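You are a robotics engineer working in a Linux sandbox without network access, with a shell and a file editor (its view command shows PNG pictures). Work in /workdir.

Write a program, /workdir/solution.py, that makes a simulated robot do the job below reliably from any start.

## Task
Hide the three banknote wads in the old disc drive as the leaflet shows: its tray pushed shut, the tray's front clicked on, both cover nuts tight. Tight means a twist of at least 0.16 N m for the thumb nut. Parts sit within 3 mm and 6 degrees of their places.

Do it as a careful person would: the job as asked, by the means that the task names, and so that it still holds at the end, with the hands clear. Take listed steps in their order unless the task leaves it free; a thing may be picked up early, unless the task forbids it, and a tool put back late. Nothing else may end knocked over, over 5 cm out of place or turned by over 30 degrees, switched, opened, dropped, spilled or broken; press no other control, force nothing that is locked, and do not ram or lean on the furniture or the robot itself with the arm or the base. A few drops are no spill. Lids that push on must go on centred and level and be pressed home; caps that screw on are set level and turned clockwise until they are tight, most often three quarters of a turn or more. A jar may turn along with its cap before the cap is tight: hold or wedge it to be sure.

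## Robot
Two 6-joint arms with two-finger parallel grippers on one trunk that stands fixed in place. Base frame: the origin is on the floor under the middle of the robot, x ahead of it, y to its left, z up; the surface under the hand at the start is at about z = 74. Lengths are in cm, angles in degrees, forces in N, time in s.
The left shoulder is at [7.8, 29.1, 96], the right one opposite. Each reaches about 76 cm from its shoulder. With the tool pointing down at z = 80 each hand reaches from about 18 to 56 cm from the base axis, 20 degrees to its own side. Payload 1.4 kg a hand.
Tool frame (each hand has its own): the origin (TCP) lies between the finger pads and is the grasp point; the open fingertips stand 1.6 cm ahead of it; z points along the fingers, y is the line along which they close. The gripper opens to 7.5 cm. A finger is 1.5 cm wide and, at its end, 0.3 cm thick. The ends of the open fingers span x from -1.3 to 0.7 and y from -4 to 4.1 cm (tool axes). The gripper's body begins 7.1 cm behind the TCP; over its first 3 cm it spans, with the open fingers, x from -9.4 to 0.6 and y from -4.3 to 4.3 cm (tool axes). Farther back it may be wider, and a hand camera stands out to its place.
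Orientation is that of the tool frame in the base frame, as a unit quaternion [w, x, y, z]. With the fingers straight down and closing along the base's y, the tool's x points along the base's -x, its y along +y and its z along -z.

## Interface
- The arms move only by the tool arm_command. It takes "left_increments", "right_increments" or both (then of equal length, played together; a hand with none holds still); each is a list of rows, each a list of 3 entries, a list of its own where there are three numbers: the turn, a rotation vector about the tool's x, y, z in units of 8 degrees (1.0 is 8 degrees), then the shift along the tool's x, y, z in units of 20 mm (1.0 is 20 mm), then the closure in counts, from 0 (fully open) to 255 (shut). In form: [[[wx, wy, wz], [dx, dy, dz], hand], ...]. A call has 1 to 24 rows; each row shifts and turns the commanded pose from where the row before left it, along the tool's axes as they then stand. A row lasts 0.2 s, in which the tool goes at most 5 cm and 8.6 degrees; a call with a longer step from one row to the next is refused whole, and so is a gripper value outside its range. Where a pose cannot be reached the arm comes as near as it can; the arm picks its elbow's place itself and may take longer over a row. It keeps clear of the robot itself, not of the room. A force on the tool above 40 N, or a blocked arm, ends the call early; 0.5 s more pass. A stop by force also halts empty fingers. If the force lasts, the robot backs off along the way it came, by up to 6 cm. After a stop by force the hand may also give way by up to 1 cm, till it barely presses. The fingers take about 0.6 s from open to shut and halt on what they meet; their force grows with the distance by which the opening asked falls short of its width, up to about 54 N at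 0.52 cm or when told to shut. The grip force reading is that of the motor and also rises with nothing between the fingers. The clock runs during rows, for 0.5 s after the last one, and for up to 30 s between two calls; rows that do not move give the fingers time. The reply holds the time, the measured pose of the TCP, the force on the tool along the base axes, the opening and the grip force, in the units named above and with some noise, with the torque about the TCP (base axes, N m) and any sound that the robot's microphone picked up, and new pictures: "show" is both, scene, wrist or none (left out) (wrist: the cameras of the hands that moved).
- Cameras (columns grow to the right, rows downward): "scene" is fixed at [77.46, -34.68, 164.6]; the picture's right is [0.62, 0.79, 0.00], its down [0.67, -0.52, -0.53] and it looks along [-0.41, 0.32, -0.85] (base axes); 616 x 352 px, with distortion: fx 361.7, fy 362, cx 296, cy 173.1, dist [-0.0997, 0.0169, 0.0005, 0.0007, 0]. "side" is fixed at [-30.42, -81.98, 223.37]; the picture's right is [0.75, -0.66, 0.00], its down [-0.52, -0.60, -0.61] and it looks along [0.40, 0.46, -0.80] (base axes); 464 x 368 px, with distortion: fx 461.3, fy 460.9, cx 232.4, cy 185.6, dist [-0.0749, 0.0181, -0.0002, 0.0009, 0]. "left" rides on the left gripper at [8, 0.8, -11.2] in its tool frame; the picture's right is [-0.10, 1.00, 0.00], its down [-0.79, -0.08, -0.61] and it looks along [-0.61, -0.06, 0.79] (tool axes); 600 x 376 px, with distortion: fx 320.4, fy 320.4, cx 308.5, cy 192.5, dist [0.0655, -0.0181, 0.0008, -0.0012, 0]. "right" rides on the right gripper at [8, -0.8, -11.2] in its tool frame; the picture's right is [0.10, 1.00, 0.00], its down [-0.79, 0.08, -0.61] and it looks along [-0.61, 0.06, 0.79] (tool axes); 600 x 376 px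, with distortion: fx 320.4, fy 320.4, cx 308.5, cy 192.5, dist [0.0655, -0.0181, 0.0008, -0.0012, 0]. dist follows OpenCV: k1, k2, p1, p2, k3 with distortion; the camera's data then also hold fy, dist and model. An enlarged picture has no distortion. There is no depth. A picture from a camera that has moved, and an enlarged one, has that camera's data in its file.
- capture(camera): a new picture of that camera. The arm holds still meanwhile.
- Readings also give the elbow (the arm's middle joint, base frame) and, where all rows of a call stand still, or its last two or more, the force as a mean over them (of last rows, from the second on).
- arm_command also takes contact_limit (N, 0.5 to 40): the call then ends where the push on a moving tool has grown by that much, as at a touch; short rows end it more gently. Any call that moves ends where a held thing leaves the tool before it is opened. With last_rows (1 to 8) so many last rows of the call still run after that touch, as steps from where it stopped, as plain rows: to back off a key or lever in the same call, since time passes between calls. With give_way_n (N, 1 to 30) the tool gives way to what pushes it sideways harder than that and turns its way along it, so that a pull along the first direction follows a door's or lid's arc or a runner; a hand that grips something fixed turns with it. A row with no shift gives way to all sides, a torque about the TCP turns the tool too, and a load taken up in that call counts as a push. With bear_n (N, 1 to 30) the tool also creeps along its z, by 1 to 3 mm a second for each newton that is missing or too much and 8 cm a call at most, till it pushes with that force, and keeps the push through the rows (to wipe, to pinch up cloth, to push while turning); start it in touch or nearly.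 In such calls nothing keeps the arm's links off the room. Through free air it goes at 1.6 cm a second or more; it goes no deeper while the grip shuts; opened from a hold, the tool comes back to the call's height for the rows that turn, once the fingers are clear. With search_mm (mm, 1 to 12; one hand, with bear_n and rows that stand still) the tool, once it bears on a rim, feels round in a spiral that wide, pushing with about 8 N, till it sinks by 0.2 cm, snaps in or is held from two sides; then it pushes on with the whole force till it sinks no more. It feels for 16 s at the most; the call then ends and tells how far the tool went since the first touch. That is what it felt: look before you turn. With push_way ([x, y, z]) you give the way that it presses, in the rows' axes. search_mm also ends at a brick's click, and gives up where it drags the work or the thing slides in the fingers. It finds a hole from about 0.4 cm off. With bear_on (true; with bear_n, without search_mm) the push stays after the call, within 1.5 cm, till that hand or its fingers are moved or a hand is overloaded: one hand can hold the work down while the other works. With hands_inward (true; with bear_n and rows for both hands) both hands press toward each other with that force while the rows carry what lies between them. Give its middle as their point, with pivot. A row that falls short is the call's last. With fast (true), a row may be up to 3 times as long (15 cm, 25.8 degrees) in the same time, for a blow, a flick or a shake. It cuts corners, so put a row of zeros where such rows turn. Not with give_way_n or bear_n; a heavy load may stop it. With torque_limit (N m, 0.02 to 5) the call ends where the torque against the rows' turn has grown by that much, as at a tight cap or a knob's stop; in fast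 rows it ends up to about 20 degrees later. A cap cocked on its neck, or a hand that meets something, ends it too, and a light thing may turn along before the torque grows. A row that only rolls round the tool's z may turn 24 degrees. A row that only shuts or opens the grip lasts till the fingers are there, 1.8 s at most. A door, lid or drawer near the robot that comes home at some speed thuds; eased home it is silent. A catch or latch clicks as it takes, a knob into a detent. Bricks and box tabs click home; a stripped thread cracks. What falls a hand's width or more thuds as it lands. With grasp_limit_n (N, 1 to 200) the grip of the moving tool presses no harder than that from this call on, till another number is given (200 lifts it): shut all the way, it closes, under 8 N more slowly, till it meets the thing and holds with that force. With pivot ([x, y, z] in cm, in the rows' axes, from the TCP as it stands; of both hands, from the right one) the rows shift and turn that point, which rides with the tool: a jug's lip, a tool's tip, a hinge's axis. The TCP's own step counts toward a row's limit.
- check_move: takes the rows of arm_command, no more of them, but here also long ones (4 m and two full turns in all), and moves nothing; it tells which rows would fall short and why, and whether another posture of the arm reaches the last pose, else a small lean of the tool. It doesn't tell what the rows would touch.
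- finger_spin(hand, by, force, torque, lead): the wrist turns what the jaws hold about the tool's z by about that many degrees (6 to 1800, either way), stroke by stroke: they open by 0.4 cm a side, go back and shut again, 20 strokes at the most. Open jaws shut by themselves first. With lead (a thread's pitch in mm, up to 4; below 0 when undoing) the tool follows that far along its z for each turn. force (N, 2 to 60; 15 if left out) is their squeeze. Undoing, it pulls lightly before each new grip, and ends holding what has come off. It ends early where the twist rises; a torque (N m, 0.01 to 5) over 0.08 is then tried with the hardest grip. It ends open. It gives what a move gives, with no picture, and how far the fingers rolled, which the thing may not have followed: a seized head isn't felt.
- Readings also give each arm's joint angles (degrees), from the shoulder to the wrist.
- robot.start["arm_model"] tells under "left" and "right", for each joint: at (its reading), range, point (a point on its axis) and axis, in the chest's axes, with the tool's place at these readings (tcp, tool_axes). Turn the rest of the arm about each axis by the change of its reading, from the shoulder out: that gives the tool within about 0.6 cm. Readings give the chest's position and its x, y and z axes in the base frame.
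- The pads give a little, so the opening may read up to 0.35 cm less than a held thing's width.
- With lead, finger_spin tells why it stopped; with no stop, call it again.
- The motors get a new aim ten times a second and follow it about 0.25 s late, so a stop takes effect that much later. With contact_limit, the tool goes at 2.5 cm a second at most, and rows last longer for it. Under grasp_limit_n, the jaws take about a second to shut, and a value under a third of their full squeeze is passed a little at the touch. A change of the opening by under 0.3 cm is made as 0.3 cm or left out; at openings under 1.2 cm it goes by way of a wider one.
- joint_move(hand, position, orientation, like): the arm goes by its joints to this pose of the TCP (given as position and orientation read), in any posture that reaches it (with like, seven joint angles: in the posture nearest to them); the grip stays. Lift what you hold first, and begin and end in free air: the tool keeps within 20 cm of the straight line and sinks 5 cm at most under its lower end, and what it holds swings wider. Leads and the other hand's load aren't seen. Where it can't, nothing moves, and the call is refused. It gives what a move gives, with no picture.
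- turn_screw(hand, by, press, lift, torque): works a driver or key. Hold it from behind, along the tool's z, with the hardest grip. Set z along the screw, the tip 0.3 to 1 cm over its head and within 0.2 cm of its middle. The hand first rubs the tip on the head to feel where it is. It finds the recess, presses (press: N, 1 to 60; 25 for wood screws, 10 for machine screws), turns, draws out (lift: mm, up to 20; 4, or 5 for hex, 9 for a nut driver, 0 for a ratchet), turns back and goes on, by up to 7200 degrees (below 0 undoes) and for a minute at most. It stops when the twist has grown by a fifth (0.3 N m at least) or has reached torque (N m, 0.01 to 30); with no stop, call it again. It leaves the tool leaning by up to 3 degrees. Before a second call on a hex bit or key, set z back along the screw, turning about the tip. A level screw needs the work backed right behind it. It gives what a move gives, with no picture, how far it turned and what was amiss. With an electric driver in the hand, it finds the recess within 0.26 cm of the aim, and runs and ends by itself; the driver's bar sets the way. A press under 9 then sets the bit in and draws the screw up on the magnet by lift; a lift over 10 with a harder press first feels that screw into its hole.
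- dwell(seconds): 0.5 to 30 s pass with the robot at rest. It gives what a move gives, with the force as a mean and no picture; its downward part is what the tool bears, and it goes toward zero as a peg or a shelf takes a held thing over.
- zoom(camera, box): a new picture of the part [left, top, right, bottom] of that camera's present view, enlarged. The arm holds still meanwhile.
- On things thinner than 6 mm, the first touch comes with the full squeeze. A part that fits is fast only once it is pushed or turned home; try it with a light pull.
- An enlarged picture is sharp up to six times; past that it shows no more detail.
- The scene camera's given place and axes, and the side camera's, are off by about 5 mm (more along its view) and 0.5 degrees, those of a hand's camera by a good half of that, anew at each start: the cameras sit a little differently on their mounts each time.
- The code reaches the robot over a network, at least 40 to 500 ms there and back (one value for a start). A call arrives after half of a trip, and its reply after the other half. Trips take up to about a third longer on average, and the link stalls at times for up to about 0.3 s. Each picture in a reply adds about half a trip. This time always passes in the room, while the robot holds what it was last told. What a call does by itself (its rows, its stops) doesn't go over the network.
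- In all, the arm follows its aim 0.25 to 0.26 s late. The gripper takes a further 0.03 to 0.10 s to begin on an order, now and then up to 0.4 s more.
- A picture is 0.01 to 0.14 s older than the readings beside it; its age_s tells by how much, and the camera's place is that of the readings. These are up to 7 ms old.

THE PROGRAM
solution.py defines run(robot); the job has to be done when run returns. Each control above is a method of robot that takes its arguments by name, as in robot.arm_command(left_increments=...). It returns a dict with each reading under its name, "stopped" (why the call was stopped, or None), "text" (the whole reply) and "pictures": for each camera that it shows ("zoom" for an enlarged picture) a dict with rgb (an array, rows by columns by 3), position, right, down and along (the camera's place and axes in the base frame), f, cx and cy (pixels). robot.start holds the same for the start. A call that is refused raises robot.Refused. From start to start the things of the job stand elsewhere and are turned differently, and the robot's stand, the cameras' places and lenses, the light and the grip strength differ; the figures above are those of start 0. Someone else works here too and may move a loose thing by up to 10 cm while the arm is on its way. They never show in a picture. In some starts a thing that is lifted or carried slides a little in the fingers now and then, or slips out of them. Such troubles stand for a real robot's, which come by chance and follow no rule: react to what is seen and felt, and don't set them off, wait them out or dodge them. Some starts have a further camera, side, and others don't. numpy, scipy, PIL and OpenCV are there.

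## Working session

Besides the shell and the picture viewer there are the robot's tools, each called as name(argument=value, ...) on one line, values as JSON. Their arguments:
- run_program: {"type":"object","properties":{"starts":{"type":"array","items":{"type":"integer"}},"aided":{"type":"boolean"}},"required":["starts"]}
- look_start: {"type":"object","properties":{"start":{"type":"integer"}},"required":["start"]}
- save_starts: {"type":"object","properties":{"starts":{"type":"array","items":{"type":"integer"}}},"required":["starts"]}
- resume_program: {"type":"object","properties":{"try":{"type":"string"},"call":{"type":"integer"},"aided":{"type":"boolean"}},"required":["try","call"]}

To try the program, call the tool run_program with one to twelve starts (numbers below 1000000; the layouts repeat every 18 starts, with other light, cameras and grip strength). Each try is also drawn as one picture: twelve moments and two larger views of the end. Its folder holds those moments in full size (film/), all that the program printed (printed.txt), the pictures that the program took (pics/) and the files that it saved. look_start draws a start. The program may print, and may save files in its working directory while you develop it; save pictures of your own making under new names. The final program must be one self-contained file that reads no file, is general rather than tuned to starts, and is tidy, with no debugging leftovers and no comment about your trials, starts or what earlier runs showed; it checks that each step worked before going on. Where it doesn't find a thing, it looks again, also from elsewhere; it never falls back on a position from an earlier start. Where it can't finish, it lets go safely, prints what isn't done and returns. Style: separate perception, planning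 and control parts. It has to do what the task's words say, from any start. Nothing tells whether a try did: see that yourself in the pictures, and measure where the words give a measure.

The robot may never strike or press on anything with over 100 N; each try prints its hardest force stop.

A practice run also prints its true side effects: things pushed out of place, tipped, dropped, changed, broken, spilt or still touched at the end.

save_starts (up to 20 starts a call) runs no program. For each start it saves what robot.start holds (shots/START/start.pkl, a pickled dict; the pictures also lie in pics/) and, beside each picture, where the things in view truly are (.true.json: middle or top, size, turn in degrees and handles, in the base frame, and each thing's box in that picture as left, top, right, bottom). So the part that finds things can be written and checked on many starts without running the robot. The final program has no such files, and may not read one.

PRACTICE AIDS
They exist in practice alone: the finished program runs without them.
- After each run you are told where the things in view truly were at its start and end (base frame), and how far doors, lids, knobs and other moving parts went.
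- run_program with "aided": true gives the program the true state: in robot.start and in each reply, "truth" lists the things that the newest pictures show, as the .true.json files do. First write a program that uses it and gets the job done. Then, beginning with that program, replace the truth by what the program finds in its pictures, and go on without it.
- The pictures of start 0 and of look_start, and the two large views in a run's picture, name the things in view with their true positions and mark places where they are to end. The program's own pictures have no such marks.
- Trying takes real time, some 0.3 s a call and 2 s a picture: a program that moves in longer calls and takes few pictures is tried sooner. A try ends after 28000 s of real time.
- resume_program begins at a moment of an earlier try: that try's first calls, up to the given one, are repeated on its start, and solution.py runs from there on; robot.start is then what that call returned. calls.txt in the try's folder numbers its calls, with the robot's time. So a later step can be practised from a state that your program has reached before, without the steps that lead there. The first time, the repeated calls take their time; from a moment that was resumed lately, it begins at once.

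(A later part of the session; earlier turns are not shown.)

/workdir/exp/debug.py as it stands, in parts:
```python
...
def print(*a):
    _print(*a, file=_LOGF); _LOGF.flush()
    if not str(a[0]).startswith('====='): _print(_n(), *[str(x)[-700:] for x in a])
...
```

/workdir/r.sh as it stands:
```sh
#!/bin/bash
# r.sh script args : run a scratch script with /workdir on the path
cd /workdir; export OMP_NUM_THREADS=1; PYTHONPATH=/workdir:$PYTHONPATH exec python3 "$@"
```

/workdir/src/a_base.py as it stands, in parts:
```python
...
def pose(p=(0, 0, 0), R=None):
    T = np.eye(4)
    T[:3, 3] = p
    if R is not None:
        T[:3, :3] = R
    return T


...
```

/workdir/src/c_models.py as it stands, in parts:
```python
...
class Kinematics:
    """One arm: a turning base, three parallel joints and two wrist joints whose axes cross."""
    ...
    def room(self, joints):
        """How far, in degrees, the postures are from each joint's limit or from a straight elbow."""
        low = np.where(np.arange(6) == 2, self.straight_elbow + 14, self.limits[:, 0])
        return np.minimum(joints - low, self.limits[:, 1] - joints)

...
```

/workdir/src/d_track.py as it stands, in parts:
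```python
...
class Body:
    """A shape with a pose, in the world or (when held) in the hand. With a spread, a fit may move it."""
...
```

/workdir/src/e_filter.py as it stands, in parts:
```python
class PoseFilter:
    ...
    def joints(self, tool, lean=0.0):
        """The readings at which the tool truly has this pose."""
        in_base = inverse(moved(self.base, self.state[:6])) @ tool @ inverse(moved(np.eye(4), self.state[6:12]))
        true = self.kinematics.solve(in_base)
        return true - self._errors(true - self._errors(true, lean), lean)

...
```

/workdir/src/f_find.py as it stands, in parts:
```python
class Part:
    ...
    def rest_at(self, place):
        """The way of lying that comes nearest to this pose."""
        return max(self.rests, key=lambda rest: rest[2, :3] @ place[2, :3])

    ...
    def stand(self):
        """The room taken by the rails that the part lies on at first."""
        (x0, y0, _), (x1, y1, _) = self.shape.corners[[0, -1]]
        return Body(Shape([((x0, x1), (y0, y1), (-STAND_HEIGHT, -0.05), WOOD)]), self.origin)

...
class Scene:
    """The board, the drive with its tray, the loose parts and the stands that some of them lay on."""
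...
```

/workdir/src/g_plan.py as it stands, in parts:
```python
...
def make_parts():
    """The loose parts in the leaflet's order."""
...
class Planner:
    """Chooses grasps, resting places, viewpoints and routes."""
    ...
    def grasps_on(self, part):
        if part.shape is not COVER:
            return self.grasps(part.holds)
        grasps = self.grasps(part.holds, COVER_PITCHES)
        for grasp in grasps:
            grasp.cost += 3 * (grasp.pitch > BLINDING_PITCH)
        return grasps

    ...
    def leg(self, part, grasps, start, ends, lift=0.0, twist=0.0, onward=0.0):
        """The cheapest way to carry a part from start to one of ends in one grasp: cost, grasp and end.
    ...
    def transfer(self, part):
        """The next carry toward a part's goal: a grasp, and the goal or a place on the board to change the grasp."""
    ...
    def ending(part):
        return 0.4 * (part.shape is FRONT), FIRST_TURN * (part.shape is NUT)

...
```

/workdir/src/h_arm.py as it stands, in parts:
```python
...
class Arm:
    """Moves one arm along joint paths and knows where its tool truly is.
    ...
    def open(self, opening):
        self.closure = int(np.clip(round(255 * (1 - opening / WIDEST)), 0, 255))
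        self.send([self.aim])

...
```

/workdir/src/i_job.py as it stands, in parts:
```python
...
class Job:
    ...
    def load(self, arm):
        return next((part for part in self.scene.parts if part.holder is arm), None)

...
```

```bash
cd /workdir && cat exp/debug.py; cat src/e_filter.py; sed -n 1,140p src/f_find.py
```

```text
import pickle as _pickle, traceback as _tb, base64 as _b64, time as _time
np.set_printoptions(suppress=True, precision=2, linewidth=200)
LOG, _D = [], {'depth': 0, 'rec': None, 'job': None, 'base': 0, 'check': {}}
class _Recorder:
    def __init__(self, robot): self._r = robot; self.start = robot.start; self.Refused = robot.Refused; self.calls = []
    def __getattr__(self, name):
        def call(**kw):
            r = getattr(self._r, name)(**kw); self.calls.append((name, kw, r))
            if r.get('stopped'): _say('STOPPED', r['stopped'])
            if r.get('heard'): _say('SOUND', r.get('heard')); _print(_n(), r.get('heard'))
            if 'out of reach' in r['text']: _say('SHORT', [l for l in r['text'].split('\n') if 'out of reach' in l])
            return r
        return call
def _n(): return _D['base'] + len(_D['rec'].calls)
_LOGF = open('log.txt', 'w'); _print = print
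def print(*a):
    _print(*a, file=_LOGF); _LOGF.flush()
    if not str(a[0]).startswith('====='): _print(_n(), *[str(x)[-700:] for x in a])
def _say(*a): _print('%4d' % _n(), '  ' * _D['depth'], *a, file=_LOGF)
def _fmt(x):
    if isinstance(x, Part): return x.name
    if isinstance(x, Arm): return x.name
    if isinstance(x, Grasp): return f'<{x.arm.name} p{x.pitch} h{yaw_of(x.tool):.0f} w{x.width}>'
    if isinstance(x, np.ndarray) and x.shape == (4, 4): return f'[{x[0,3]:.2f} {x[1,3]:.2f} {x[2,3]:.2f} y{yaw_of(x):.1f} t{tilt_of(x):.1f}]'
    if isinstance(x, (float, np.floating)): return f'{x:.2f}'
    if isinstance(x, (tuple, list)): return '(' + ' '.join(map(_fmt, x[:6 if len(x) < 9 else 1])) + ')'
    if isinstance(x, np.ndarray) and x.size > 12: return '..'
    if isinstance(x, np.ndarray): return str(x).replace('\n', '')
    if isinstance(x, (View, Scene)): return type(x).__name__
    return str(x)
def _trace(cls, name, before=True, extra=None):
    f = getattr(cls, name, None) if cls else globals().get(name)
    if f is None: return
    def g(*a, **k):
        args = ' '.join(_fmt(x) for x in (a[1:] if cls else a)); n0 = _n()
        if before: _say(name, args)
        _D['depth'] += 1
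        try: r = f(*a, **k)
        finally: _D['depth'] -= 1
        if not before or r is not None: _say(name, '' if before else args, '->', _fmt(r), f'({_n() - n0})', extra(*a) if extra else '')
        return r
    if cls: setattr(cls, name, g)
    else: globals()[name] = g
for _name in [k for k, v in vars(Job).items() if callable(v) and not isinstance(v, staticmethod) and k not in ('__init__', 'steps', 'look', 'load', 'travel', 'park', 'spot', 'persist', 'view_round')]: _trace(Job, _name)
_off = lambda arm, T, *a: offset_between(arm.tool, T)
for _name in ('settle', 'lower', 'push'): _trace(Arm, _name, False, _off)
_trace(Arm, 'is_tied', False); _trace(Arm, 'wring', False, lambda arm, p, *a: 'twist %.2f' % arm.twist_about(p)); _trace(Arm, 'turn_against', False, lambda arm, *a: 'twist %.2f' % arm.twist_about(apply(arm.tool, PAD_MIDDLE)))
_trace(Arm, 'shut', False, lambda arm, *a: (arm.opening, arm.reply[arm.name + '_grip_force']))
_trace(Planner, 'transfer', False); _trace(Planner, 'turn_over', False); _trace(Planner, 'place_aside', False); _trace(Planner, 'stroke', False); _trace(None, 'find', False, lambda v, p, *a: (_fmt(p.pose), p.tone)); _trace(None, 'find_tray', False); _trace(None, 'find_in_air', False)
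_look = Eye.look
_note = Eye._note
def _note2(self, part, body):
    _note(self, part, body)
    if body.seen: _D['notes'].append((self.scene.parts.index(part), body.pose, body.held, body.match, body.seen))
Eye._note = _note2
def _look2(self, picture):
    _D['notes'] = []; before = self.arm.tool; ok = _look(self, picture); v = self.view
    txt = ' '.join(f"{self.scene.parts[i].name.split()[-1]}{'*' * h}:{m:.2f}/{s:.0f}" + (_fmt(v.carrier @ T if h else T) if h or self.scene.parts[i] is _D.get('part') else '') for i, T, h, m, s in _D['notes'])
    _say('look', self.arm.name, f'{self.match:.2f}' + '' if ok else 'FAILED %.2f' % self.match, offset_between(before, v.carrier), txt)
    LOG.append(dict(n=_n(), k=len(_D['rec'].calls) - 1, arm=self.arm.name, carrier=v.carrier, mount=self.mount, opening=self.arm.opening, notes=_D['notes'], tray=self.scene.tray_out, ok=ok, joints=self.arm.joints, aim=self.arm.aim))
    return ok
Eye.look = _look2
_pick = Job.pick
def _pick2(self, part, *a): _D['part'] = part; return _pick(self, part, *a)
Job.pick = _pick2
_send = Arm.send
def _send2(self, aims, *a, **k):
    r = _send(self, aims, *a, **k); _D.setdefault('path', []).append((_n(), self.name, self.tool, self.joints, self.aim, self.opening)); return r
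Arm.send = _send2
def _state(job):
    return dict(n=_n(), start=_D['start'], world=job.world, parked=[a.name for a in job.parked], tray=job.scene.tray_out, stands=[b.pose for b in job.scene.stands],
                arms=[dict(f=(a.filter.state, a.filter.doubt, a.filter.last), mount=job.eyes[a].mount, v={k: v for k, v in vars(a).items() if k not in ('robot', 'kinematics', 'filter', 'reply')}) for a in job.arms],
                parts=[{k: getattr(p, k) for k in ('pose', 'origin', 'doubt', 'tone', 'seen', 'missed', 'inspected', 'stayed')} for p in job.scene.parts])
_init, _steps = Job.__init__, Job.steps
def _init2(self, robot):
    S = globals().get('RESUME')
    if S is None:
        _D['start'] = {k: v for k, v in dict(robot.start).items() if k not in ('pictures', 'text', 'truth')}
        return _init(self, robot)
    S = _pickle.loads(_b64.b64decode(S)); _D['base'] = S['n']; robot.start = _D['start'] = S['start']; _D['skip'] = S['step']
    self.scene = Scene(make_parts()); self.world = S['world']; self.scene.tray_out = S['tray']; self.robot = robot
    self.arms = [Arm(robot, n, self.world) for n in ('left', 'right')]; self.eyes = {}
    for a, s in zip(self.arms, S['arms']):
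        a.filter.state, a.filter.doubt, a.filter.last = s['f']; vars(a).update(s['v']); a.aim = a.aim - vars(a).pop('bias', 0)
        e = self.eyes[a] = Eye.__new__(Eye); e.other = self.arms[a is self.arms[0]]; e.arm, e.scene, e.mount, e.view, e.match = a, self.scene, s['mount'], None, 0.0
    for p, s in zip(self.scene.parts, S['parts']): vars(p).update(s)
    self.scene.stands = [Body(sh, T) for sh, T in zip((p.stand().shape for p in self.scene.parts[2:4]), S['stands'])] if S['stands'] else []
    if S['stands']:
        for p in self.scene.parts[2:4]: p.rests = (np.eye(4),)
    self.lost = False; self.fixed_cameras = ['scene']; self.planner = Planner(self.arms, self.scene); self.parked = {a for a in self.arms if a.name in S['parked']}
def _steps2(self):
    def wrapped(k, name, f):
        def g():
            _D['check'].setdefault(k, dict(_state(self), step=k)); print('=====', k, name, 'call', _n(), 'cpu %.0f' % _time.process_time()); f()
        return name, g
    return [wrapped(k, *s) for k, s in enumerate(_steps(self)) if _D.get('skip', 0) <= k <= globals().get('LAST', 99) and k not in globals().get('SKIP', ())]
Job.__init__, Job.steps = _init2, _steps2
_persist = Job.persist
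def _persist2(self, step):
    try: return _persist(self, step)
    except Unfinished: raise
    except Exception: print(_tb.format_exc()); raise
Job.persist = _persist2
_inner_run = run
def run(robot):
    rec = _D['rec'] = _Recorder(robot)
    try: _inner_run(rec)
    except Exception: print(_tb.format_exc())
    print('end', _n(), 'cpu %.0f' % _time.process_time(), 'MB', __import__('resource').getrusage(0).ru_maxrss // 1024)
    _pickle.dump(dict(start=dict(robot.start), calls=rec.calls, log=LOG, check=_D['check'], path=_D.get('path'), base=_D['base']), open('rec.pkl', 'wb'))

class PoseFilter:
    """Learns from the pictures where a hand truly is, given what its motors read.

    The state holds the base's place in the world, a twist at the tool, and for each joint an offset, a gain,
    a sag under weight, a play, and a leftover that is forgotten as the arm moves on.
    """

    SPREAD = np.concatenate([(1.2, 1.2, 0.2, 0.1, 0.1, 1.0), (0.08, 0.08, 0.08, 0.25, 0.25, 0.25),
                             (1.5, 2, 2, 2.5, 2.5, 2.5), [0.7] * 6, (0.01, 0.15, 0.25, 0.5, 0.5, 0.5),
                             [0.12] * 6, (0.12, 0.12, 0.15, 0.25, 0.25, 0.25)])
    USUAL = np.array([0.0, 45, 80, 50, 90, 0])
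    MEMORY = 40.0
    NOISE = spread(0.015, 0.06)

    def __init__(self, kinematics, base):
        self.kinematics, self.base = kinematics, base
        self.state, self.doubt = np.zeros(len(self.SPREAD)), np.diag(self.SPREAD ** 2)
        self.last = self.USUAL

    def _terms(self, joints, lean):
        kept = np.exp(-np.linalg.norm(joints - self.last, axis=-1, keepdims=True) / self.MEMORY)
        terms = (1.0, (joints - self.USUAL) / 57, self.kinematics.weight_torques(joints), lean, kept)
        return np.stack(np.broadcast_arrays(*terms), -2)

    def _errors(self, joints, lean):
        return (self._terms(joints, lean) * self.state[12:].reshape(-1, 6)).sum(-2)

    def tool(self, joints, lean=0.0):
        """The tool's true pose in the world. lean tells which way each joint last moved."""
        in_base = self.kinematics.forward(joints + self._errors(joints, lean))
        return moved(self.base, self.state[:6]) @ in_base @ moved(np.eye(4), self.state[6:12])

    def joints(self, tool, lean=0.0):
        """The readings at which the tool truly has this pose."""
        in_base = inverse(moved(self.base, self.state[:6])) @ tool @ inverse(moved(np.eye(4), self.state[6:12]))
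        true = self.kinematics.solve(in_base)
        return true - self._errors(true - self._errors(true, lean), lean)

    def expect(self, joints, lean):
        """Moves the filter on to this posture. Returns the tool's pose and its covariance."""
        kept = np.r_[np.ones(len(self.state) - 6), self._terms(joints, lean)[-1]]
        self.state = self.state * kept
        self.doubt = self.doubt * np.outer(kept, kept) + np.diag((1 - kept ** 2) * self.SPREAD ** 2)
        self.last = joints
        true = joints + self._errors(joints, lean)
        J = self.kinematics.jacobian(true)
        self.H = np.hstack([adjoint(inverse(self.kinematics.forward(true))), np.eye(6),
                            *(J * term for term in self._terms(joints, lean))])
        self.expected = self.tool(joints, lean), self.H @ self.doubt @ self.H.T + self.NOISE
        return self.expected

    def follow_board(self, motion, shift, yaw):
        """Takes in that the world has moved by about this much."""
        self.base = inverse(motion) @ self.base
        self.doubt[:6, :6] += spread((shift, shift, 0), (0, 0, yaw))

    def learn(self, tool, doubt):
        """Takes in the pose and covariance that a picture made of the expected ones."""
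        expected, prior = self.expected
        gain = self.doubt @ self.H.T @ np.linalg.inv(prior)
        self.state = self.state + gain @ twist_between(expected, tool)
        self.doubt = self.doubt - gain @ (prior - doubt) @ gain.T


class Part:
    """A loose part: what it looks like, how it is held and put in, and what is known of where it is.

    holds: frames in the part, each at the fingertips' lowest point with y along their closing, and the width there.
    approach: the offsets from the goal by which it is brought in. rests: the ways it can lie on a level surface.
    The last look either has seen it, or shows that it is gone, or can't tell. A missed part has to be searched for;
    it has stayed if it is then found where it was.
    """

    def __init__(self, name, shape, goal, holds, squeeze, approach, rests=(np.eye(4),), symmetry=180):
        self.name, self.shape, self.goal, self.rests, self.symmetry = name, shape, goal, rests, symmetry
        self.holds, self.squeeze, self.approach = holds, squeeze, np.array(approach, float)
        self.radius = np.linalg.norm(shape.points[:, :2], axis=1).max()
        self.pose = self.origin = self.doubt = self.grasp = self.tone = self.last_view = None
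        self.seen = self.gone = self.missed = self.stayed = self.inspected = self.slid = False

    @property
    def holder(self):
        return self.grasp and self.grasp.arm

    def rest_at(self, place):
        """The way of lying that comes nearest to this pose."""
        return max(self.rests, key=lambda rest: rest[2, :3] @ place[2, :3])

    def levelled(self, place):
        """This pose without its lean."""
        rest = self.rest_at(place)
        return flat_pose(*place[:3, 3], yaw_of(place @ inverse(rest))) @ pose(R=rest[:3, :3])

    def trade(self, other):
        """Swaps what is known of this part and of one that looks like it."""
        for name in ("pose", "doubt", "tone"):
            mine = getattr(self, name)
            setattr(self, name, getattr(other, name))
            setattr(other, name, mine)

    def body(self, slack=None):
        return Body(self.shape, self.pose, None if slack is None else self.doubt + slack, self.holder is not None)

    def stand(self):
        """The room taken by the rails that the part lies on at first."""
        (x0, y0, _), (x1, y1, _) = self.shape.corners[[0, -1]]
        return Body(Shape([((x0, x1), (y0, y1), (-STAND_HEIGHT, -0.05), WOOD)]), self.origin)

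    def is_unsure(self):
        """Whether it has slid in the hand and is too slender for the hand's camera to tell just how."""
        return self.slid and self.shape is FRONT

    def is_on_stud(self):
        """Whether it is a nut that stands too near its stud's axis to be beside the stud."""
        return self.shape is NUT and self.holder is None and np.hypot(*(self.pose - self.goal)[:2, 3]) < 1.3

    def lying_spread(self, place, shift, lift, tilt, yaw):
        """The covariance, along the part's axes, of a part that lies on a level surface."""
        A, looks_round = adjoint(pose(R=place[:3, :3].T)), not self.symmetry and abs(place[2, 2]) > 0.7
        return A @ spread((shift, shift, lift), (tilt, tilt, 0.1 if looks_round else yaw)) @ A.T

    def held_spread(self, slide):
        """The covariance, along the part's axes, of a part that may have slid so far between the pads."""
        A = adjoint(inverse(self.pose) @ pose(PAD_MIDDLE))
        return A @ spread(np.array([1, 0.3, 1]) * slide, np.array([3, 12, 3]) * slide) @ A.T

    def goals(self, yaw=0.0):
        """The poses that count as its goal: any turn of a round part, else the one nearest to this yaw."""
        if not self.symmetry:
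            return [self.goal @ flat_pose(0, 0, 0, angle) for angle in range(0, 360, 30)]
        flip = self.shape is CARD and abs(wrap(yaw - yaw_of(self.goal))) > 90
        return [self.goal @ flat_pose(0, 0, 0, 180 * flip)]


class Scene:
    """The board, the drive with its tray, the loose parts and the stands that some of them lay on."""

    def __init__(self, parts):
        self.parts, self.tray_out, self.stands = parts, TRAY_TRAVEL, []

    def note_origins(self):
        """Notes where the parts lie at first. The rails under some of them count as surfaces from now on."""
        for part in self.parts:
            part.origin = part.pose
            if part.shape in (CARD, SLIM_WAD):
                self.stands.append(part.stand())
                part.rests = (np.eye(4),)

    def fixed(self):
        tray = pose((0, -self.tray_out, 0))
        return [Body(BOARD), Body(DRIVE), Body(TRAY, tray), Body(TRAY_BED, tray)]

    def lying(self, but=None):
        return [part for part in self.parts if part is not but and part.pose is not None and part.holder is None]

    def solids(self, but=None):
        return self.fixed() + [part.body() for part in self.lying(but)]

    def near(self, points, margin, but):
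        """The solids that come within margin of the box round these points."""
        low, high = points.min(0) - margin, points.max(0) + margin
        outlines = ((body, body.corners()[:, :len(low)]) for body in self.solids(but) + self.stands)
        return [body for body, outline in outlines if (outline.min(0) < high).all() and (outline.max(0) > low).all()]

    def settled(self, part, place):
        """The pose in which a part comes to lie if it is let down from this level one: it may lean on things."""
        box = apply(pose(R=flat_pose(0, 0, 0, -yaw_of(place))[:3, :3] @ place[:3, :3]), part.shape.corners)
        spots = apply(flat_pose(*place[:3, 3], yaw_of(place)), grid(*(steps(r - 0.3, 0.25) for r in box.max(0)[:2]), [0]))
        eye = place[:3, 3] - UP * 2000
        rays = unit(spots - eye)
        underside = eye[2] + rays[:, 2] * part.shape.cast(apply(inverse(place), eye), rays @ place[:3, :3])[0]
        lifts = np.c_[spots[:, :2] - place[:2, 3], self.surface(spots[:, :2], part) - underside]
        planes = ConvexHull(np.vstack([lifts[np.isfinite(underside)], -50 * UP])).equations
        *normal, offset = min(planes[planes[:, 2] > 0.05], key=lambda plane: -plane[3] / plane[2])
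        tilt = np.degrees(np.cross(UP, normal)) * (normal[2] < 0.999)
        return pose(place[:3, 3] - UP * offset / normal[2], turn(*tilt) @ place[:3, :3])

    def clearance(self, points, but=None):
        """Least distance, up to 2 cm, from these points to the table, anything on it, the leaflet or the wall."""
        x, y, z = points.T
        room = min(z.min() + BOARD_THICKNESS, (BOARD_X[1] + 2.5 + 0.5 * z - x).min(), BOARD_Y[1] + 9 - y.max())
        return min(2.0, room, *(body.shape.distance(apply(inverse(body.pose), points)).min()
                                for body in self.near(points, 2, but)))

    def surface(self, places, but=None):
        """Height of what lies uppermost at each of these places (x, y)."""
        heights, eye = np.full(len(places), -BOARD_THICKNESS), np.r_[np.mean(places, axis=0), 2000]
        rays = unit(np.c_[places, np.zeros(len(places))] - eye)
        for body in self.near(places, 0.5, but):
            back = inverse(body.pose)
            depth = body.shape.cast(apply(back, eye), rays @ back[:3, :3].T)[0]
            heights = np.maximum(heights, eye[2] + depth * rays[:, 2])
        return heights


def locate_board(picture, scene):
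    """The world's pose in the robot's base frame, from a fixed camera, and how well it matches."""
    camera, height = camera_pose(picture), TABLE_TOP + BOARD_THICKNESS
    view = View(picture, inverse(pose((47, 0, height))) @ camera)
    A = adjoint(inverse(view.carrier))
    doubt = A @ spread((25, 25, 0.1), (0.05, 0.05, 15)) @ A.T + spread(0.6, 0.5)
    match = register(view, scene.solids(), doubt, 24, steps(15, 3), heights=(0,), tries=5)
    world, eye = camera @ inverse(view.carrier), camera[:3, 3]
```

```bash
cd /workdir && cat dev.py | head -40; grep -n "transfer\|=====\|Starting\|settle\|stroke" runs/050_start161/log.txt | sed -n '/===== 8/,$p' | head -60 | cut -c1-200
cat > v/q1.py <<'E'
from dev import *
run,a,b=sys.argv[1],int(sys.argv[2]),int(sys.argv[3])
R=pickle.load(open(f'runs/{run}/rec.pkl','rb'))
st=R['start']
chest=pose(st["chest position"], np.transpose(st["chest axes"]))
K={n:Kinematics(st['arm_model'][n],chest) for n in ('left','right')}
for n,name,tool,j,aim,op in R['path']:
    if a<=n<=b: print(n,name,j,K[name].room(j),aim-j, K[name].straight_elbow)
E
./r.sh v/q1.py 050_start161 662 684
```

```text
import glob,pickle,time,json,sys
for _f in sorted(glob.glob(__import__('os').environ.get('SRC','/workdir/src')+'/*.py')): exec(compile(open(_f).read(),_f,'exec'))
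from vw import sheet,bright
np.set_printoptions(suppress=True,precision=2,linewidth=220)
def start(s): return pickle.load(open(f'/workdir/shots/{s}/start.pkl','rb'))
def read_pose(r,h):
    q=r[h+'_orientation'];return pose(r[h+'_position'],Rotation.from_quat([*q[1:],q[0]]).as_matrix())
def overlay(view,bodies,others=(),s=1,mask=True):
    im=(255*(np.clip(view.rgb,0,255)/255)**.6)
    if mask: im[view.usable==0]*=np.array([1,.8,.8])
    im=cv2.resize(im.astype(np.uint8),None,fx=s,fy=s,interpolation=cv2.INTER_CUBIC)
    scene=[b for b in (*bodies,*others) if b.shape is not None]
    for b in bodies:
        e=b.edges(view,scene)
        px,n,w=e.in_picture(view);t,_,f=e.search(view,1.5)
        for a,b_,c,ww in zip(px,t,f,w):
            ok=c>.3*ww and np.linalg.norm(a-b_)<1.2
            cv2.circle(im,tuple(np.round(((a+.5)*s-.5)*8).astype(int)),7,(0,255,0) if ok else (255,0,0),-1,cv2.LINE_AA,3)
    return im
def truth(s):
    T={}
    for f in glob.glob(f'/workdir/shots/{s}/pics/*.true.json'):
        for t in json.load(open(f))['things']: T[(t['name'],tuple(t['centre']))]=t
    return list(T.values())
293:===== 8 first nut tight call 410 cpu 107
297: 410        transfer thumb nut -> (<right p20 h90 w2.3> [-5.20 8.70 4.38 y-30.0 t0.0] True) (0) 
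305: 418          settle [-14.04 -13.95 3.79 y90.0 t160.0] 0.15 -> None (2) [ 0.02 -0.06  0.02 -0.01 -0.12  0.16]
309: 422          settle [-14.03 -13.95 1.99 y90.0 t160.0] 0.09 2.00 -> None (2) [ 0.01  0.02  0.06  0.16 -0.17  0.07]
316: 429        settle [-5.36 8.42 8.50 y59.9 t160.9] 0.15 1.16 3 -> None (2) [ 0.03  0.03 -0.02  0.05 -0.17  0.03]
318: 431        settle [-5.36 8.43 7.54 y59.9 t161.0] 0.15 1.16 3 -> None (1) [-0.01  0.06 -0.26 -0.02  0.06 -0.05]
320: 435        settle [-5.35 8.44 7.54 y59.9 t161.1] 0.06 1.16 -> None (3) [-0.01 -0.05  0.07  0.27 -0.36 -0.09]
322: 443        settle [-5.35 8.45 7.53 y59.9 t161.2] 0.06 1.16 -> None (7) [-0.02  0.04  0.1   0.23 -0.15 -0.15]
324: 446        settle [-5.35 8.46 7.52 y59.9 t161.2] 0.06 1.16 -> None (2) [-0.01 -0.    0.02  0.04 -0.15 -0.  ]
331: 481      stroke thumb nut -> (<right p25 h-0 w2.3> 100 120) (0) 
333: 486      settle [-5.13 8.19 8.59 y100.0 t155.0] 0.15 1 3 -> None (1) [-0.13 -0.01 -0.22  0.21 -0.    0.08]
335: 488      settle [-5.11 8.16 7.01 y100.0 t155.0] 0.12 1 4 -> None (0) [-0.08 -0.08 -0.03 -0.05  0.19 -0.06]
339: 495      settle [-5.07 8.14 6.98 y100.0 t155.0] 0.12 1 4 -> None (1) [-0.05 -0.05 -0.16 -0.33  0.45  0.03]
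343: 502      settle [-5.05 8.13 6.96 y100.0 t155.0] 0.12 1 4 -> None (1) [-0.   -0.05 -0.16 -0.03  0.   -0.05]
347: 509      settle [-5.03 8.10 6.93 y100.0 t155.0] 0.12 1 4 -> None (1) [ 0.02 -0.03 -0.21 -0.1   0.31  0.13]
351: 516      settle [-5.01 8.08 6.91 y100.0 t155.0] 0.12 1 4 -> None (1) [-0.01 -0.11 -0.14  0.07  0.03  0.02]
355: 523      settle [-5.02 8.08 6.90 y100.0 t155.0] 0.12 1 4 -> None (1) [ 0.02 -0.03 -0.06  0.08 -0.01  0.01]
359: 533      settle [-5.00 8.06 6.87 y100.0 t155.0] 0.12 1 4 -> None (4) [ 0.2   0.1  -0.01  0.13 -0.4   0.03]
363: 542      settle [-5.00 8.04 6.84 y100.0 t155.0] 0.12 1 4 -> None (3) [ 0.04  0.01 -0.06 -0.16  0.07 -0.09]
367: 549      settle [-5.00 8.03 6.82 y100.0 t155.0] 0.12 1 4 -> None (1) [ 0.06 -0.03 -0.03 -0.1   0.12  0.06]
371: 556      settle [-4.99 8.02 6.79 y100.0 t155.0] 0.12 1 4 -> None (1) [-0.08 -0.01 -0.09 -0.04 -0.01  0.05]
375: 562      settle [-4.99 8.01 6.76 y100.0 t155.0] 0.12 1 4 -> None (0) [-0.03  0.06 -0.25  0.2  -0.16  0.15]
379: 569      settle [-4.99 8.02 6.73 y100.0 t155.0] 0.12 1 4 -> None (1) [-0.08 -0.06 -0.05 -0.09  0.16  0.08]
383: 576      settle [-5.00 8.03 6.71 y100.0 t155.0] 0.12 1 4 -> None (1) [ 0.1  -0.03  0.04  0.23 -0.22 -0.08]
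387: 583      settle [-4.98 8.01 6.67 y100.0 t155.0] 0.12 1 4 -> None (1) [ 0.01  0.04  0.02  0.15 -0.3  -0.1 ]
391: 591      settle [-4.98 8.03 6.66 y100.0 t155.0] 0.12 1 4 -> None (2) [ 0.03  0.02  0.16 -0.06 -0.02 -0.1 ]
395: 600      settle [-5.00 8.00 6.62 y100.0 t155.0] 0.12 1 4 -> None (3) [-0.03 -0.02  0.05  0.02 -0.11  0.12]
399: 610      settle [-4.98 7.99 6.59 y100.0 t155.0] 0.12 1 4 -> None (4) [-0.09  0.09 -0.05 -0.1   0.26  0.08]
403: 619      settle [-4.98 7.98 6.56 y100.0 t155.0] 0.12 1 4 -> None (3) [-0.03 -0.06  0.15 -0.08  0.11 -0.03]
408: 625      settle [-4.97 7.99 6.54 y100.0 t155.0] 0.12 1 4 -> None (0) [ 0.02  0.04 -0.01 -0.24  0.15 -0.41]
411:===== 9 second nut tight call 648 cpu 115
415: 648        transfer thumb nut -> (<right p35 h90 w2.3> [5.20 8.70 4.38 y-30.0 t0.0] True) (0) 
423: 655          settle [-15.53 -19.31 3.79 y90.0 t145.0] 0.15 -> None (1) [ 0.11  0.09  0.13  0.   -0.51  0.14]
427: 659          settle [-15.51 -19.32 2.00 y90.0 t145.0] 0.09 2.00 -> None (2) [ 0.02 -0.01  0.05 -0.04 -0.35 -0.04]
434: 666        settle [4.92 8.24 8.51 y60.0 t145.6] 0.15 1.16 3 -> None (1) [ 0.05 -0.04 -0.09  0.12 -0.11 -0.14]
436: 668        settle [4.93 8.25 7.55 y60.0 t145.8] 0.15 1.16 3 -> None (1) [ 0.08 -0.03 -0.24  0.19 -0.2  -0.25]
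438:Starting over: the hand does not get where it should be
440:===== 9 second nut tight call 682 cpu 122
447:Starting over: the drive is not seen where it should be
452:Starting over: stopped in row 7 (right hand): the held thing left the tool; the commanded pose is now the measured one
459:===== 9 second nut tight call 693 cpu 132
464:Starting over: the drive is not seen where it should be
471:===== 9 second nut tight call 701 cpu 136
476:Starting over: the drive is not seen where it should be
483:===== 9 second nut tight call 708 cpu 140
488:Starting over: the drive is not seen where it should be
495:===== 9 second nut tight call 715 cpu 144
500:Starting over: the drive is not seen where it should be
507:===== 9 second nut tight call 722 cpu 148
512:Starting over: the drive is not seen where it should be
519:===== 9 second nut tight call 729 cpu 152
524:Starting over: the drive is not seen where it should be
531:===== 9 second nut tight call 736 cpu 156
536:Starting over: the drive is not seen where it should be
543:===== 9 second nut tight call 743 cpu 160
548:Starting over: the drive is not seen where it should be
555:===== 9 second nut tight call 750 cpu 164
560:Starting over: the drive is not seen where it should be
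567:===== 9 second nut tight call 758 cpu 170
580: 766        transfer thumb nut -> (<left p5 h-60 w2.3> [5.20 8.70 4.38 y120.0 t0.0] True) (0) 
662 right [ -4.01  23.84 122.32  33.51  55.38 -95.58] [143.99  94.16  52.68  54.49  53.38  22.42] [ 0.04 -0.43 -0.29  0.36 -0.13  0.  ] 13.730828345658153
664 right [ 29.02  65.02  38.    42.62  72.94 -27.34] [143.98  52.98  10.27  45.38  70.94  90.66] [-0.08  0.38  0.4  -0.37  0.13  0.59] 13.730828345658153
665 right [ 29.02  64.91  38.16  42.58  72.95 -27.34] [143.98  53.09  10.43  45.42  70.95  90.66] [ 0.04  0.39 -0.13 -0.11  0.12  0.33] 13.730828345658153
666 right [ 28.74  65.7   38.66  42.13  72.93 -27.19] [144.26  52.3   10.93  45.87  70.93  90.81] [-0.35  0.89  0.09 -0.2  -0.25  0.45] 13.730828345658153
667 right [ 28.73  65.79  38.31  42.88  72.93 -27.22] [144.27  52.21  10.58  45.12  70.93  90.78] [-0.16  0.37  0.44 -0.86 -0.12  0.26] 13.730828345658153
668 right [ 28.72  66.3   39.36  41.13  72.91 -27.3 ] [144.28  51.7   11.63  46.87  70.91  90.7 ] [-0.22  1.25 -0.17 -0.13  0.23  0.39] 13.730828345658153
669 right [ 28.75  67.2   38.8   41.11  72.96 -27.17] [144.25  50.8   11.07  46.89  70.96  90.83] [-0.14 -0.17  0.56 -0.07  0.06  0.04] 13.730828345658153
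670 right [ 28.68  67.12  38.74  41.64  72.93 -27.24] [144.32  50.88  11.01  46.36  70.93  90.76] [-0.14 -1.2   0.34 -0.33  0.4   0.18] 13.730828345658153
671 right [ 28.71  67.03  38.8   41.55  73.06 -27.23] [144.29  50.97  11.07  46.45  71.06  90.77] [-0.04 -1.14  0.22 -0.66  0.16  0.25] 13.730828345658153
672 right [ 28.68  66.88  38.87  40.87  72.94 -27.11] [144.32  51.12  11.14  47.13  70.94  90.89] [-0.02 -1.01  0.11 -0.    0.03  0.09] 13.730828345658153
673 right [ 28.78  66.64  39.48  41.13  72.95 -27.27] [144.22  51.36  11.75  46.87  70.95  90.73] [-0.09 -0.78 -0.42  0.26  0.37  0.05] 13.730828345658153
674 right [ 28.61  66.19  39.62  40.6   73.18 -27.05] [144.39  51.81  11.89  47.4   71.18  90.95] [-0.09 -0.61 -0.16 -0.25  0.06  0.2 ] 13.730828345658153
675 right [ 28.75  66.24  40.32  40.18  72.84 -27.14] [144.25  51.76  12.59  47.82  70.84  90.86] [ 0.03  0.98 -0.62  0.25 -0.1  -0.2 ] 13.730828345658153
676 right [ 28.58  66.02  38.67  40.89  73.23 -27.15] [144.42  51.98  10.94  47.11  71.23  90.85] [ 0.02 -0.49  1.53 -1.02  0.25  0.19] 13.730828345658153
677 right [ 28.81  66.34  40.98  39.58  73.28 -27.34] [144.19  51.66  13.25  48.42  71.28  90.66] [ 0.06  1.09 -1.47  1.76 -0.61  0.21] 13.730828345658153
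678 right [ 28.58  66.67  40.04  40.35  73.25 -27.25] [144.42  51.33  12.31  47.65  71.25  90.75] [-0.02 -1.61  0.57 -0.58 -0.43  0.49] 13.730828345658153
679 right [ 28.69  66.44  40.39  40.08  73.16 -27.26] [144.31  51.56  12.66  47.92  71.16  90.74] [ 0.18 -1.11 -0.39  0.22 -0.37  0.32] 13.730828345658153
680 right [ 28.69  66.44  40.4   40.19  73.26 -27.31] [144.31  51.56  12.67  47.81  71.26  90.69] [ 0.09 -1.26 -0.19 -0.17 -0.29  0.42] 13.730828345658153
681 right [ 28.77  66.51  40.58  39.94  73.41 -27.28] [144.23  51.49  12.84  48.06  71.41  90.72] [-0.08 -0.07 -0.17  0.26 -0.15 -0.03] 13.730828345658153
682 right [ 28.74  67.98  32.68  47.91  73.78 -27.79] [144.26  50.02   4.95  40.09  71.78  90.21] [ 0.03 -0.41 -2.27  1.75 -0.49  0.44] 13.730828345658153
684 right [ 53.89  48.16  72.25  49.48 126.85  81.85] [119.11  69.84  44.52  38.52  51.15  36.15] [-0.29  4.23  2.87 -3.51 -2.31  0.08] 13.730828345658153
```

```bash
cd /workdir && cat > v/q2.py <<'E'
from dev import *
import re,os
rows=[]
for d in sorted(glob.glob('runs/0[34][0-9]_start*')+glob.glob('runs/05[0-9]_start*')):
    if not os.path.exists(d+'/rec.pkl') or not os.path.exists(d+'/log.txt'): continue
    if int(d[5:8])<38: continue
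    try: R=pickle.load(open(d+'/rec.pkl','rb'))
    except Exception as e: continue
    st=R['start']
    if 'arm_model' not in st or not R.get('path'): continue
    chest=pose(st["chest position"], np.transpose(st["chest axes"]))
    K={n:Kinematics(st['arm_model'][n],chest) for n in ('left','right')}
    L=open(d+'/log.txt').read().split('\n')
    for i,l in enumerate(L):
        m=re.match(r'\s*(\d+)\s+line_up (.*?) \[',l)
        if not m: continue
        n0=int(m.group(1));what=m.group(2);ind=len(l)-len(l[5:].lstrip())
        fail='';n1=n0
        for l2 in L[i+1:]:
            if l2.startswith('Starting over'): fail=l2[15:45];break
            m2=re.match(r'\s*(\d+)',l2)
            if not m2: break
            if len(l2)-len(l2[5:].lstrip())<=ind or 'lower' in l2: break
            n1=int(m2.group(1))
        P=[p for p in R['path'] if n0<p[0]<=n1]
        if not P: continue
        name=P[-1][1];P=[p for p in P if p[1]==name]
        room=K[name].room(P[-1][3])[2]
        z=np.array([p[2][2,3] for p in P]);
        rows.append((what,room,n1-n0,z.min()-z[-1],fail,d[5:],name))
pickle.dump(rows,open('v/lineups.pkl','wb'))
for what in sorted({r[0] for r in rows}):
    print(what)
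    for lo,hi in ((0,8),(8,13),(13,18),(18,25),(25,35),(35,200)):
        S=[r for r in rows if r[0]==what and lo<=r[1]<hi]
        if S: print('  room',lo,hi,'n',len(S),'calls %.1f'%np.mean([r[2] for r in S]),'dip mean %.2f min %.2f'%(np.mean([r[3] for r in S]),min(r[3] for r in S)),'fails',[(r[5],r[4][:20]) for r in S if 'hand does' in r[4]])
E
./r.sh v/q2.py
```

```text
circuit card
  room 18 25 n 4 calls 27.5 dip mean -0.30 min -0.58 fails []
  room 25 35 n 67 calls 22.9 dip mean -0.22 min -0.62 fails []
  room 35 200 n 25 calls 19.0 dip mean -0.14 min -0.39 fails []
cover
  room 8 13 n 1 calls 20.0 dip mean -0.07 min -0.07 fails []
  room 13 18 n 4 calls 27.2 dip mean -0.35 min -0.66 fails []
  room 18 25 n 48 calls 26.0 dip mean -0.28 min -1.05 fails []
  room 25 35 n 45 calls 21.2 dip mean -0.26 min -1.10 fails [('042_start113', 'the hand does not ge')]
  room 35 200 n 8 calls 18.1 dip mean -0.14 min -0.45 fails []
slim wad
  room 18 25 n 5 calls 19.8 dip mean -0.22 min -0.40 fails []
  room 25 35 n 51 calls 13.9 dip mean -0.15 min -0.52 fails []
  room 35 200 n 24 calls 13.9 dip mean -0.09 min -0.36 fails []
thick wad
  room 13 18 n 5 calls 22.2 dip mean -0.18 min -0.49 fails []
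  room 18 25 n 45 calls 16.9 dip mean -0.15 min -0.53 fails []
  room 25 35 n 68 calls 17.0 dip mean -0.15 min -0.55 fails []
  room 35 200 n 66 calls 13.9 dip mean -0.10 min -0.44 fails []
thumb nut
  room 0 8 n 1 calls 37.0 dip mean -0.42 min -0.42 fails []
  room 8 13 n 8 calls 22.9 dip mean -0.32 min -0.84 fails [('042_start110', 'the hand does not ge'), ('050_start161', 'the hand does not ge')]
  room 13 18 n 11 calls 14.0 dip mean -0.19 min -0.58 fails [('043_start118', 'the hand does not ge')]
  room 18 25 n 53 calls 15.8 dip mean -0.25 min -3.00 fails [('049_start149', 'the hand does not ge')]
  room 25 35 n 96 calls 14.5 dip mean -0.22 min -3.45 fails []
  room 35 200 n 55 calls 12.0 dip mean -0.10 min -2.14 fails []
tray front
  room 0 8 n 1 calls 3.0 dip mean -0.14 min -0.14 fails []
  room 8 13 n 2 calls 7.0 dip mean -0.05 min -0.09 fails []
  room 13 18 n 4 calls 15.2 dip mean -0.06 min -0.25 fails []
  room 18 25 n 9 calls 17.9 dip mean -0.10 min -0.26 fails []
  room 25 35 n 53 calls 15.7 dip mean -0.11 min -0.49 fails [('042_start105', 'the hand does not ge')]
  room 35 200 n 32 calls 14.0 dip mean -0.07 min -0.21 fails []
```

```bash
cd /workdir && ls *.py v/*.py | tr '\n' ' ' && cat > v/q3.py <<'E'
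from dev import *
import re,os
class Rb: pass
def restore(S):
    robot=Rb();robot.start=S['start']
    scene=Scene(make_parts());scene.tray_out=S['tray']
    arms=[Arm(robot,n,S['world']) for n in ('left','right')]
    for a,s in zip(arms,S['arms']):
        a.filter.state,a.filter.doubt,a.filter.last=s['f'];vars(a).update(s['v'])
    for p,s in zip(scene.parts,S['parts']): vars(p).update(s)
    scene.stands=[Body(sh,T) for sh,T in zip((p.stand().shape for p in scene.parts[2:4]),S['stands'])] if S['stands'] else []
    return scene,arms,Planner(arms,scene)
if __name__=='__main__':
  for d in sorted(glob.glob('runs/049_*')+glob.glob('runs/050_*')):
    R=pickle.load(open(d+'/rec.pkl','rb'))
    for k in (8,9):
        scene,arms,P=restore(R['check'][k]);nut=scene.parts[k-2]
        if nut.rest_at(nut.pose) is not nut.rests[0]: continue
        grasps,goals=P.grasps_on(nut),nut.goals()
        c,g,pl=P.leg(nut,grasps,nut.pose,goals,*P.ending(nut))
        if g is None: print(d,k,'none');continue
        room=g.arm.kinematics.room(g.arm.filter.joints(pl@g.tool))[2]
        best={}
        for a in arms:
            c2,g2,pl2=P.leg(nut,[x for x in grasps if x.arm is a],None,goals,*P.ending(nut))
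            best[a.name]=None if g2 is None else (round(c2,1),g2.pitch,round(a.kinematics.room(a.filter.joints(pl2@g2.tool))[2]))
        t=P.transfer(nut)
        print(d[5:],k,nut.pose[:2,3],'direct %.1f'%c,g.arm.name,g.pitch,'room %.0f'%room,best,'final',t[2])
E
./r.sh v/q3.py
```

```text
an1.py an10.py an2.py an3.py an4.py an5.py an6.py an7.py an8.py an9.py an_drift.py bundle.py bundle2.py calib1.py calib2.py calib3.py calib4.py ck.py dev.py ed.py fake.py lib0.py mont.py orth.py path.py plot.py pmodel.py replay.py show.py sim1.py sim2.py solution.py t_102.py t_105.py t_113.py t_113b.py t_again.py t_again2.py t_bias.py t_board.py t_body.py t_body2.py t_cov3.py t_cover.py t_cover2.py t_dbg.py t_dbg2.py t_drops.py t_dropstat.py t_edge.py t_endnuts.py t_evid.py t_find.py t_front.py t_gain.py t_gone.py t_hand.py t_hold.py t_ih.py t_ins.py t_lag.py t_lag2.py t_low.py t_mount.py t_nut.py t_nutdata.py t_nutup.py t_park.py t_plan.py t_push.py t_refind.py t_reg.py t_seat1.py t_slides.py t_still.py t_stop.py t_stop2.py t_surv.py t_thread.py t_tip.py t_tr.py v/e1.py v/e2.py v/e3.py v/e4.py v/e5.py v/e6.py v/extra.py v/m.py v/p1.py v/p2.py v/p3.py v/p4.py v/p5.py v/p6.py v/p7.py v/p8.py v/p9.py v/q1.py v/q2.py v/t1.py v/t2.py v/t3.py v/t4.py v/t5.py v/t6.py vw.py 049_start138 8 [-14.03 -13.51] direct 0.0 right 0 room 52 {'left': (np.float64(0.0), np.int64(0), 50), 'right': (np.float64(0.0), np.int64(0), 52)} final True
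049_start138 9 [-14.05 -19.57] direct 0.9 right 20 room 29 {'left': (np.float64(0.3), np.int64(15), 35), 'right': (np.float64(0.6), np.int64(20), 29)} final True
049_start139 8 [-14.04 -13.61] direct 0.5 left -5 room 28 {'left': (np.float64(0.0), np.int64(5), 34), 'right': (np.float64(2.1), np.int64(35), 36)} final True
049_start139 9 [-15.53 -21.18] direct 2.9 left 30 room 37 {'left': (np.float64(1.2), np.int64(30), 37), 'right': (np.float64(4.4), np.int64(50), 23)} final True
049_start140 8 [-14.  -13.5] direct 0.8 left 20 room 55 {'left': (np.float64(0.1), np.int64(0), 47), 'right': (np.float64(2.2), np.int64(35), 31)} final True
049_start140 9 [-12.89 -21.35] direct 3.5 left 30 room 33 {'left': (np.float64(1.2), np.int64(30), 33), 'right': None} final True
049_start141 8 [-14.01 -19.55] direct 1.7 left 20 room 73 {'left': (np.float64(0.0), np.int64(0), 45), 'right': (np.float64(1.6), np.int64(30), 39)} final True
049_start141 9 [-14.39 -14.59] direct 0.8 left 15 room 27 {'left': (np.float64(0.5), np.int64(15), 27), 'right': (np.float64(3.3), np.int64(45), 30)} final True
049_start142 8 [-14.01 -13.58] direct 1.3 right 25 room 31 {'left': (np.float64(0.1), np.int64(10), 33), 'right': (np.float64(0.9), np.int64(25), 31)} final True
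049_start142 9 [-13.93 -18.46] direct 4.1 right 45 room 27 {'left': (np.float64(1.4), np.int64(30), 26), 'right': (np.float64(2.8), np.int64(45), 27)} final False
049_start143 8 [-14.04 -13.54] direct 0.8 right 20 room 35 {'left': (np.float64(0.5), np.int64(20), 33), 'right': (np.float64(0.5), np.int64(20), 35)} final True
049_start143 9 [-15.52 -18.67] direct 3.1 right 35 room 18 {'left': (np.float64(2.2), np.int64(40), 27), 'right': (np.float64(2.1), np.int64(40), 30)} final True
049_start144 8 [-14.05 -13.59] direct 0.2 left 0 room 71 {'left': (np.float64(0.0), np.int64(0), 66), 'right': (np.float64(0.7), np.int64(20), 28)} final True
049_start144 9 [-12.51 -20.99] direct 2.4 left 20 room 46 {'left': (np.float64(0.0), np.int64(5), 43), 'right': (np.float64(2.0), np.int64(35), 30)} final True
049_start145 8 [-14.02 -13.56] direct 0.0 right -5 room 43 {'left': (np.float64(0.0), np.int64(0), 56), 'right': (np.float64(0.0), np.int64(0), 49)} final True
049_start145 9 [-14.06 -19.5 ] direct 1.6 right 15 room 38 {'left': (np.float64(0.0), np.int64(5), 34), 'right': (np.float64(0.3), np.int64(15), 38)} final True
049_start146 8 [-14.06 -13.55] direct 0.1 right 5 room 39 {'left': (np.float64(0.0), np.int64(5), 35), 'right': (np.float64(0.1), np.int64(5), 39)} final True
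049_start146 9 [-14.02 -19.61] direct 1.7 right 25 room 22 {'left': (np.float64(1.0), np.int64(25), 26), 'right': (np.float64(1.1), np.int64(30), 34)} final True
049_start147 8 [-13.99 -13.53] direct 0.1 left 0 room 44 {'left': (np.float64(0.0), np.int64(0), 46), 'right': (np.float64(1.3), np.int64(25), 32)} final True
049_start147 9 [-13.28 -20.37] direct 2.3 left 25 room 39 {'left': (np.float64(0.5), np.int64(15), 28), 'right': (np.float64(3.0), np.int64(45), 35)} final True
049_start148 8 [-15.07 -12.04] direct 0.0 left 0 room 48 {'left': (np.float64(0.0), np.int64(0), 48), 'right': (np.float64(5.4), np.int64(45), 34)} final True
049_start148 9 [-15.71 -18.75] direct 1.2 left 25 room 37 {'left': (np.float64(0.8), np.int64(25), 37), 'right': None} final True
049_start149 8 [-12.38 -15.53] direct 1.6 right 25 room 37 {'left': (np.float64(0.3), np.int64(15), 31), 'right': (np.float64(1.2), np.int64(25), 37)} final True
049_start149 9 [-14.07 -19.6 ] direct 6.3 right 50 room 35 {'left': (np.float64(1.8), np.int64(35), 25), 'right': (np.float64(4.7), np.int64(50), 35)} final False
050_start150 8 [-14.   -19.57] direct 1.4 left 20 room 69 {'left': (np.float64(0.0), np.int64(0), 52), 'right': (np.float64(1.9), np.int64(30), 37)} final True
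050_start150 9 [-14.32 -15.48] direct 0.5 left 15 room 37 {'left': (np.float64(0.3), np.int64(15), 37), 'right': (np.float64(3.7), np.int64(45), 27)} final True
050_start151 8 [-14.01 -13.49] direct 0.4 right 10 room 27 {'left': (np.float64(0.0), np.int64(0), 54), 'right': (np.float64(0.3), np.int64(15), 36)} final True
050_start151 9 [-14.01 -19.56] direct 1.8 right 30 room 33 {'left': (np.float64(0.2), np.int64(10), 32), 'right': (np.float64(1.2), np.int64(30), 33)} final True
050_start152 8 [-14.05 -13.56] direct 0.2 right 5 room 36 {'left': (np.float64(0.0), np.int64(5), 33), 'right': (np.float64(0.2), np.int64(10), 32)} final True
050_start152 9 [-14.03 -19.54] direct 1.8 right 30 room 30 {'left': (np.float64(1.1), np.int64(25), 23), 'right': (np.float64(1.2), np.int64(30), 30)} final True
050_start153 8 [-14.09 -13.53] direct 0.7 right 15 room 28 {'left': (np.float64(0.0), np.int64(0), 39), 'right': (np.float64(0.5), np.int64(15), 28)} final True
050_start153 9 [-15.62 -19.11] direct 2.5 right 35 room 30 {'left': (np.float64(0.8), np.int64(25), 35), 'right': (np.float64(1.7), np.int64(35), 30)} final True
050_start154 8 [-14.07 -19.57] direct 0.8 right 20 room 36 {'left': (np.float64(0.5), np.int64(20), 34), 'right': (np.float64(0.5), np.int64(20), 36)} final True
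050_start154 9 [-12.84 -15.06] direct 3.1 right 35 room 18 {'left': (np.float64(2.1), np.int64(40), 28), 'right': (np.float64(2.1), np.int64(40), 30)} final True
050_start155 8 [-14.05 -13.49] direct 0.0 right 0 room 44 {'left': (np.float64(0.0), np.int64(5), 44), 'right': (np.float64(0.0), np.int64(0), 47)} final True
050_start155 9 [-14.03 -19.52] direct 0.4 right 15 room 32 {'left': (np.float64(0.9), np.int64(25), 28), 'right': (np.float64(0.3), np.int64(15), 32)} final True
050_start156 8 [-14.07 -13.53] direct 0.0 right 0 room 52 {'left': (np.float64(0.0), np.int64(0), 56), 'right': (np.float64(0.0), np.int64(0), 52)} final True
050_start156 9 [-14.07 -19.55] direct 0.9 right 20 room 28 {'left': (np.float64(0.3), np.int64(15), 34), 'right': (np.float64(0.7), np.int64(20), 28)} final True
050_start157 8 [-15.5  -21.15] direct 2.6 left 25 room 45 {'left': (np.float64(0.0), np.int64(5), 34), 'right': (np.float64(2.3), np.int64(35), 36)} final True
050_start157 9 [-13.94 -13.53] direct 1.7 left 25 room 25 {'left': (np.float64(1.2), np.int64(30), 37), 'right': (np.float64(4.6), np.int64(50), 23)} final True
050_start158 8 [-12.88 -21.32] direct 2.7 right 35 room 32 {'left': (np.float64(0.1), np.int64(0), 47), 'right': (np.float64(1.9), np.int64(35), 32)} final True
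050_start158 9 [-14.03 -13.54] direct 2.0 left 30 room 33 {'left': (np.float64(1.2), np.int64(30), 33), 'right': None} final True
050_start159 8 [-14.43 -14.67] direct 0.2 left 0 room 46 {'left': (np.float64(0.0), np.int64(0), 46), 'right': (np.float64(1.8), np.int64(30), 39)} final True
050_start159 9 [-13.98 -19.65] direct 1.6 left 20 room 38 {'left': (np.float64(0.5), np.int64(20), 38), 'right': (np.float64(3.4), np.int64(45), 30)} final True
050_start160 8 [-13.94 -18.48] direct 1.3 right 25 room 30 {'left': (np.float64(0.1), np.int64(10), 33), 'right': (np.float64(0.9), np.int64(25), 30)} final True
050_start160 9 [-14.08 -13.55] direct 2.5 left 30 room 25 {'left': (np.float64(1.4), np.int64(30), 25), 'right': (np.float64(2.8), np.int64(45), 26)} final True
050_start161 8 [-14.05 -13.53] direct 1.0 right 20 room 37 {'left': (np.float64(0.5), np.int64(20), 33), 'right': (np.float64(0.7), np.int64(20), 37)} final True
050_start161 9 [-15.54 -18.68] direct 4.0 right 40 room 31 {'left': (np.float64(2.1), np.int64(40), 27), 'right': (np.float64(2.8), np.int64(45), 40)} final True
```

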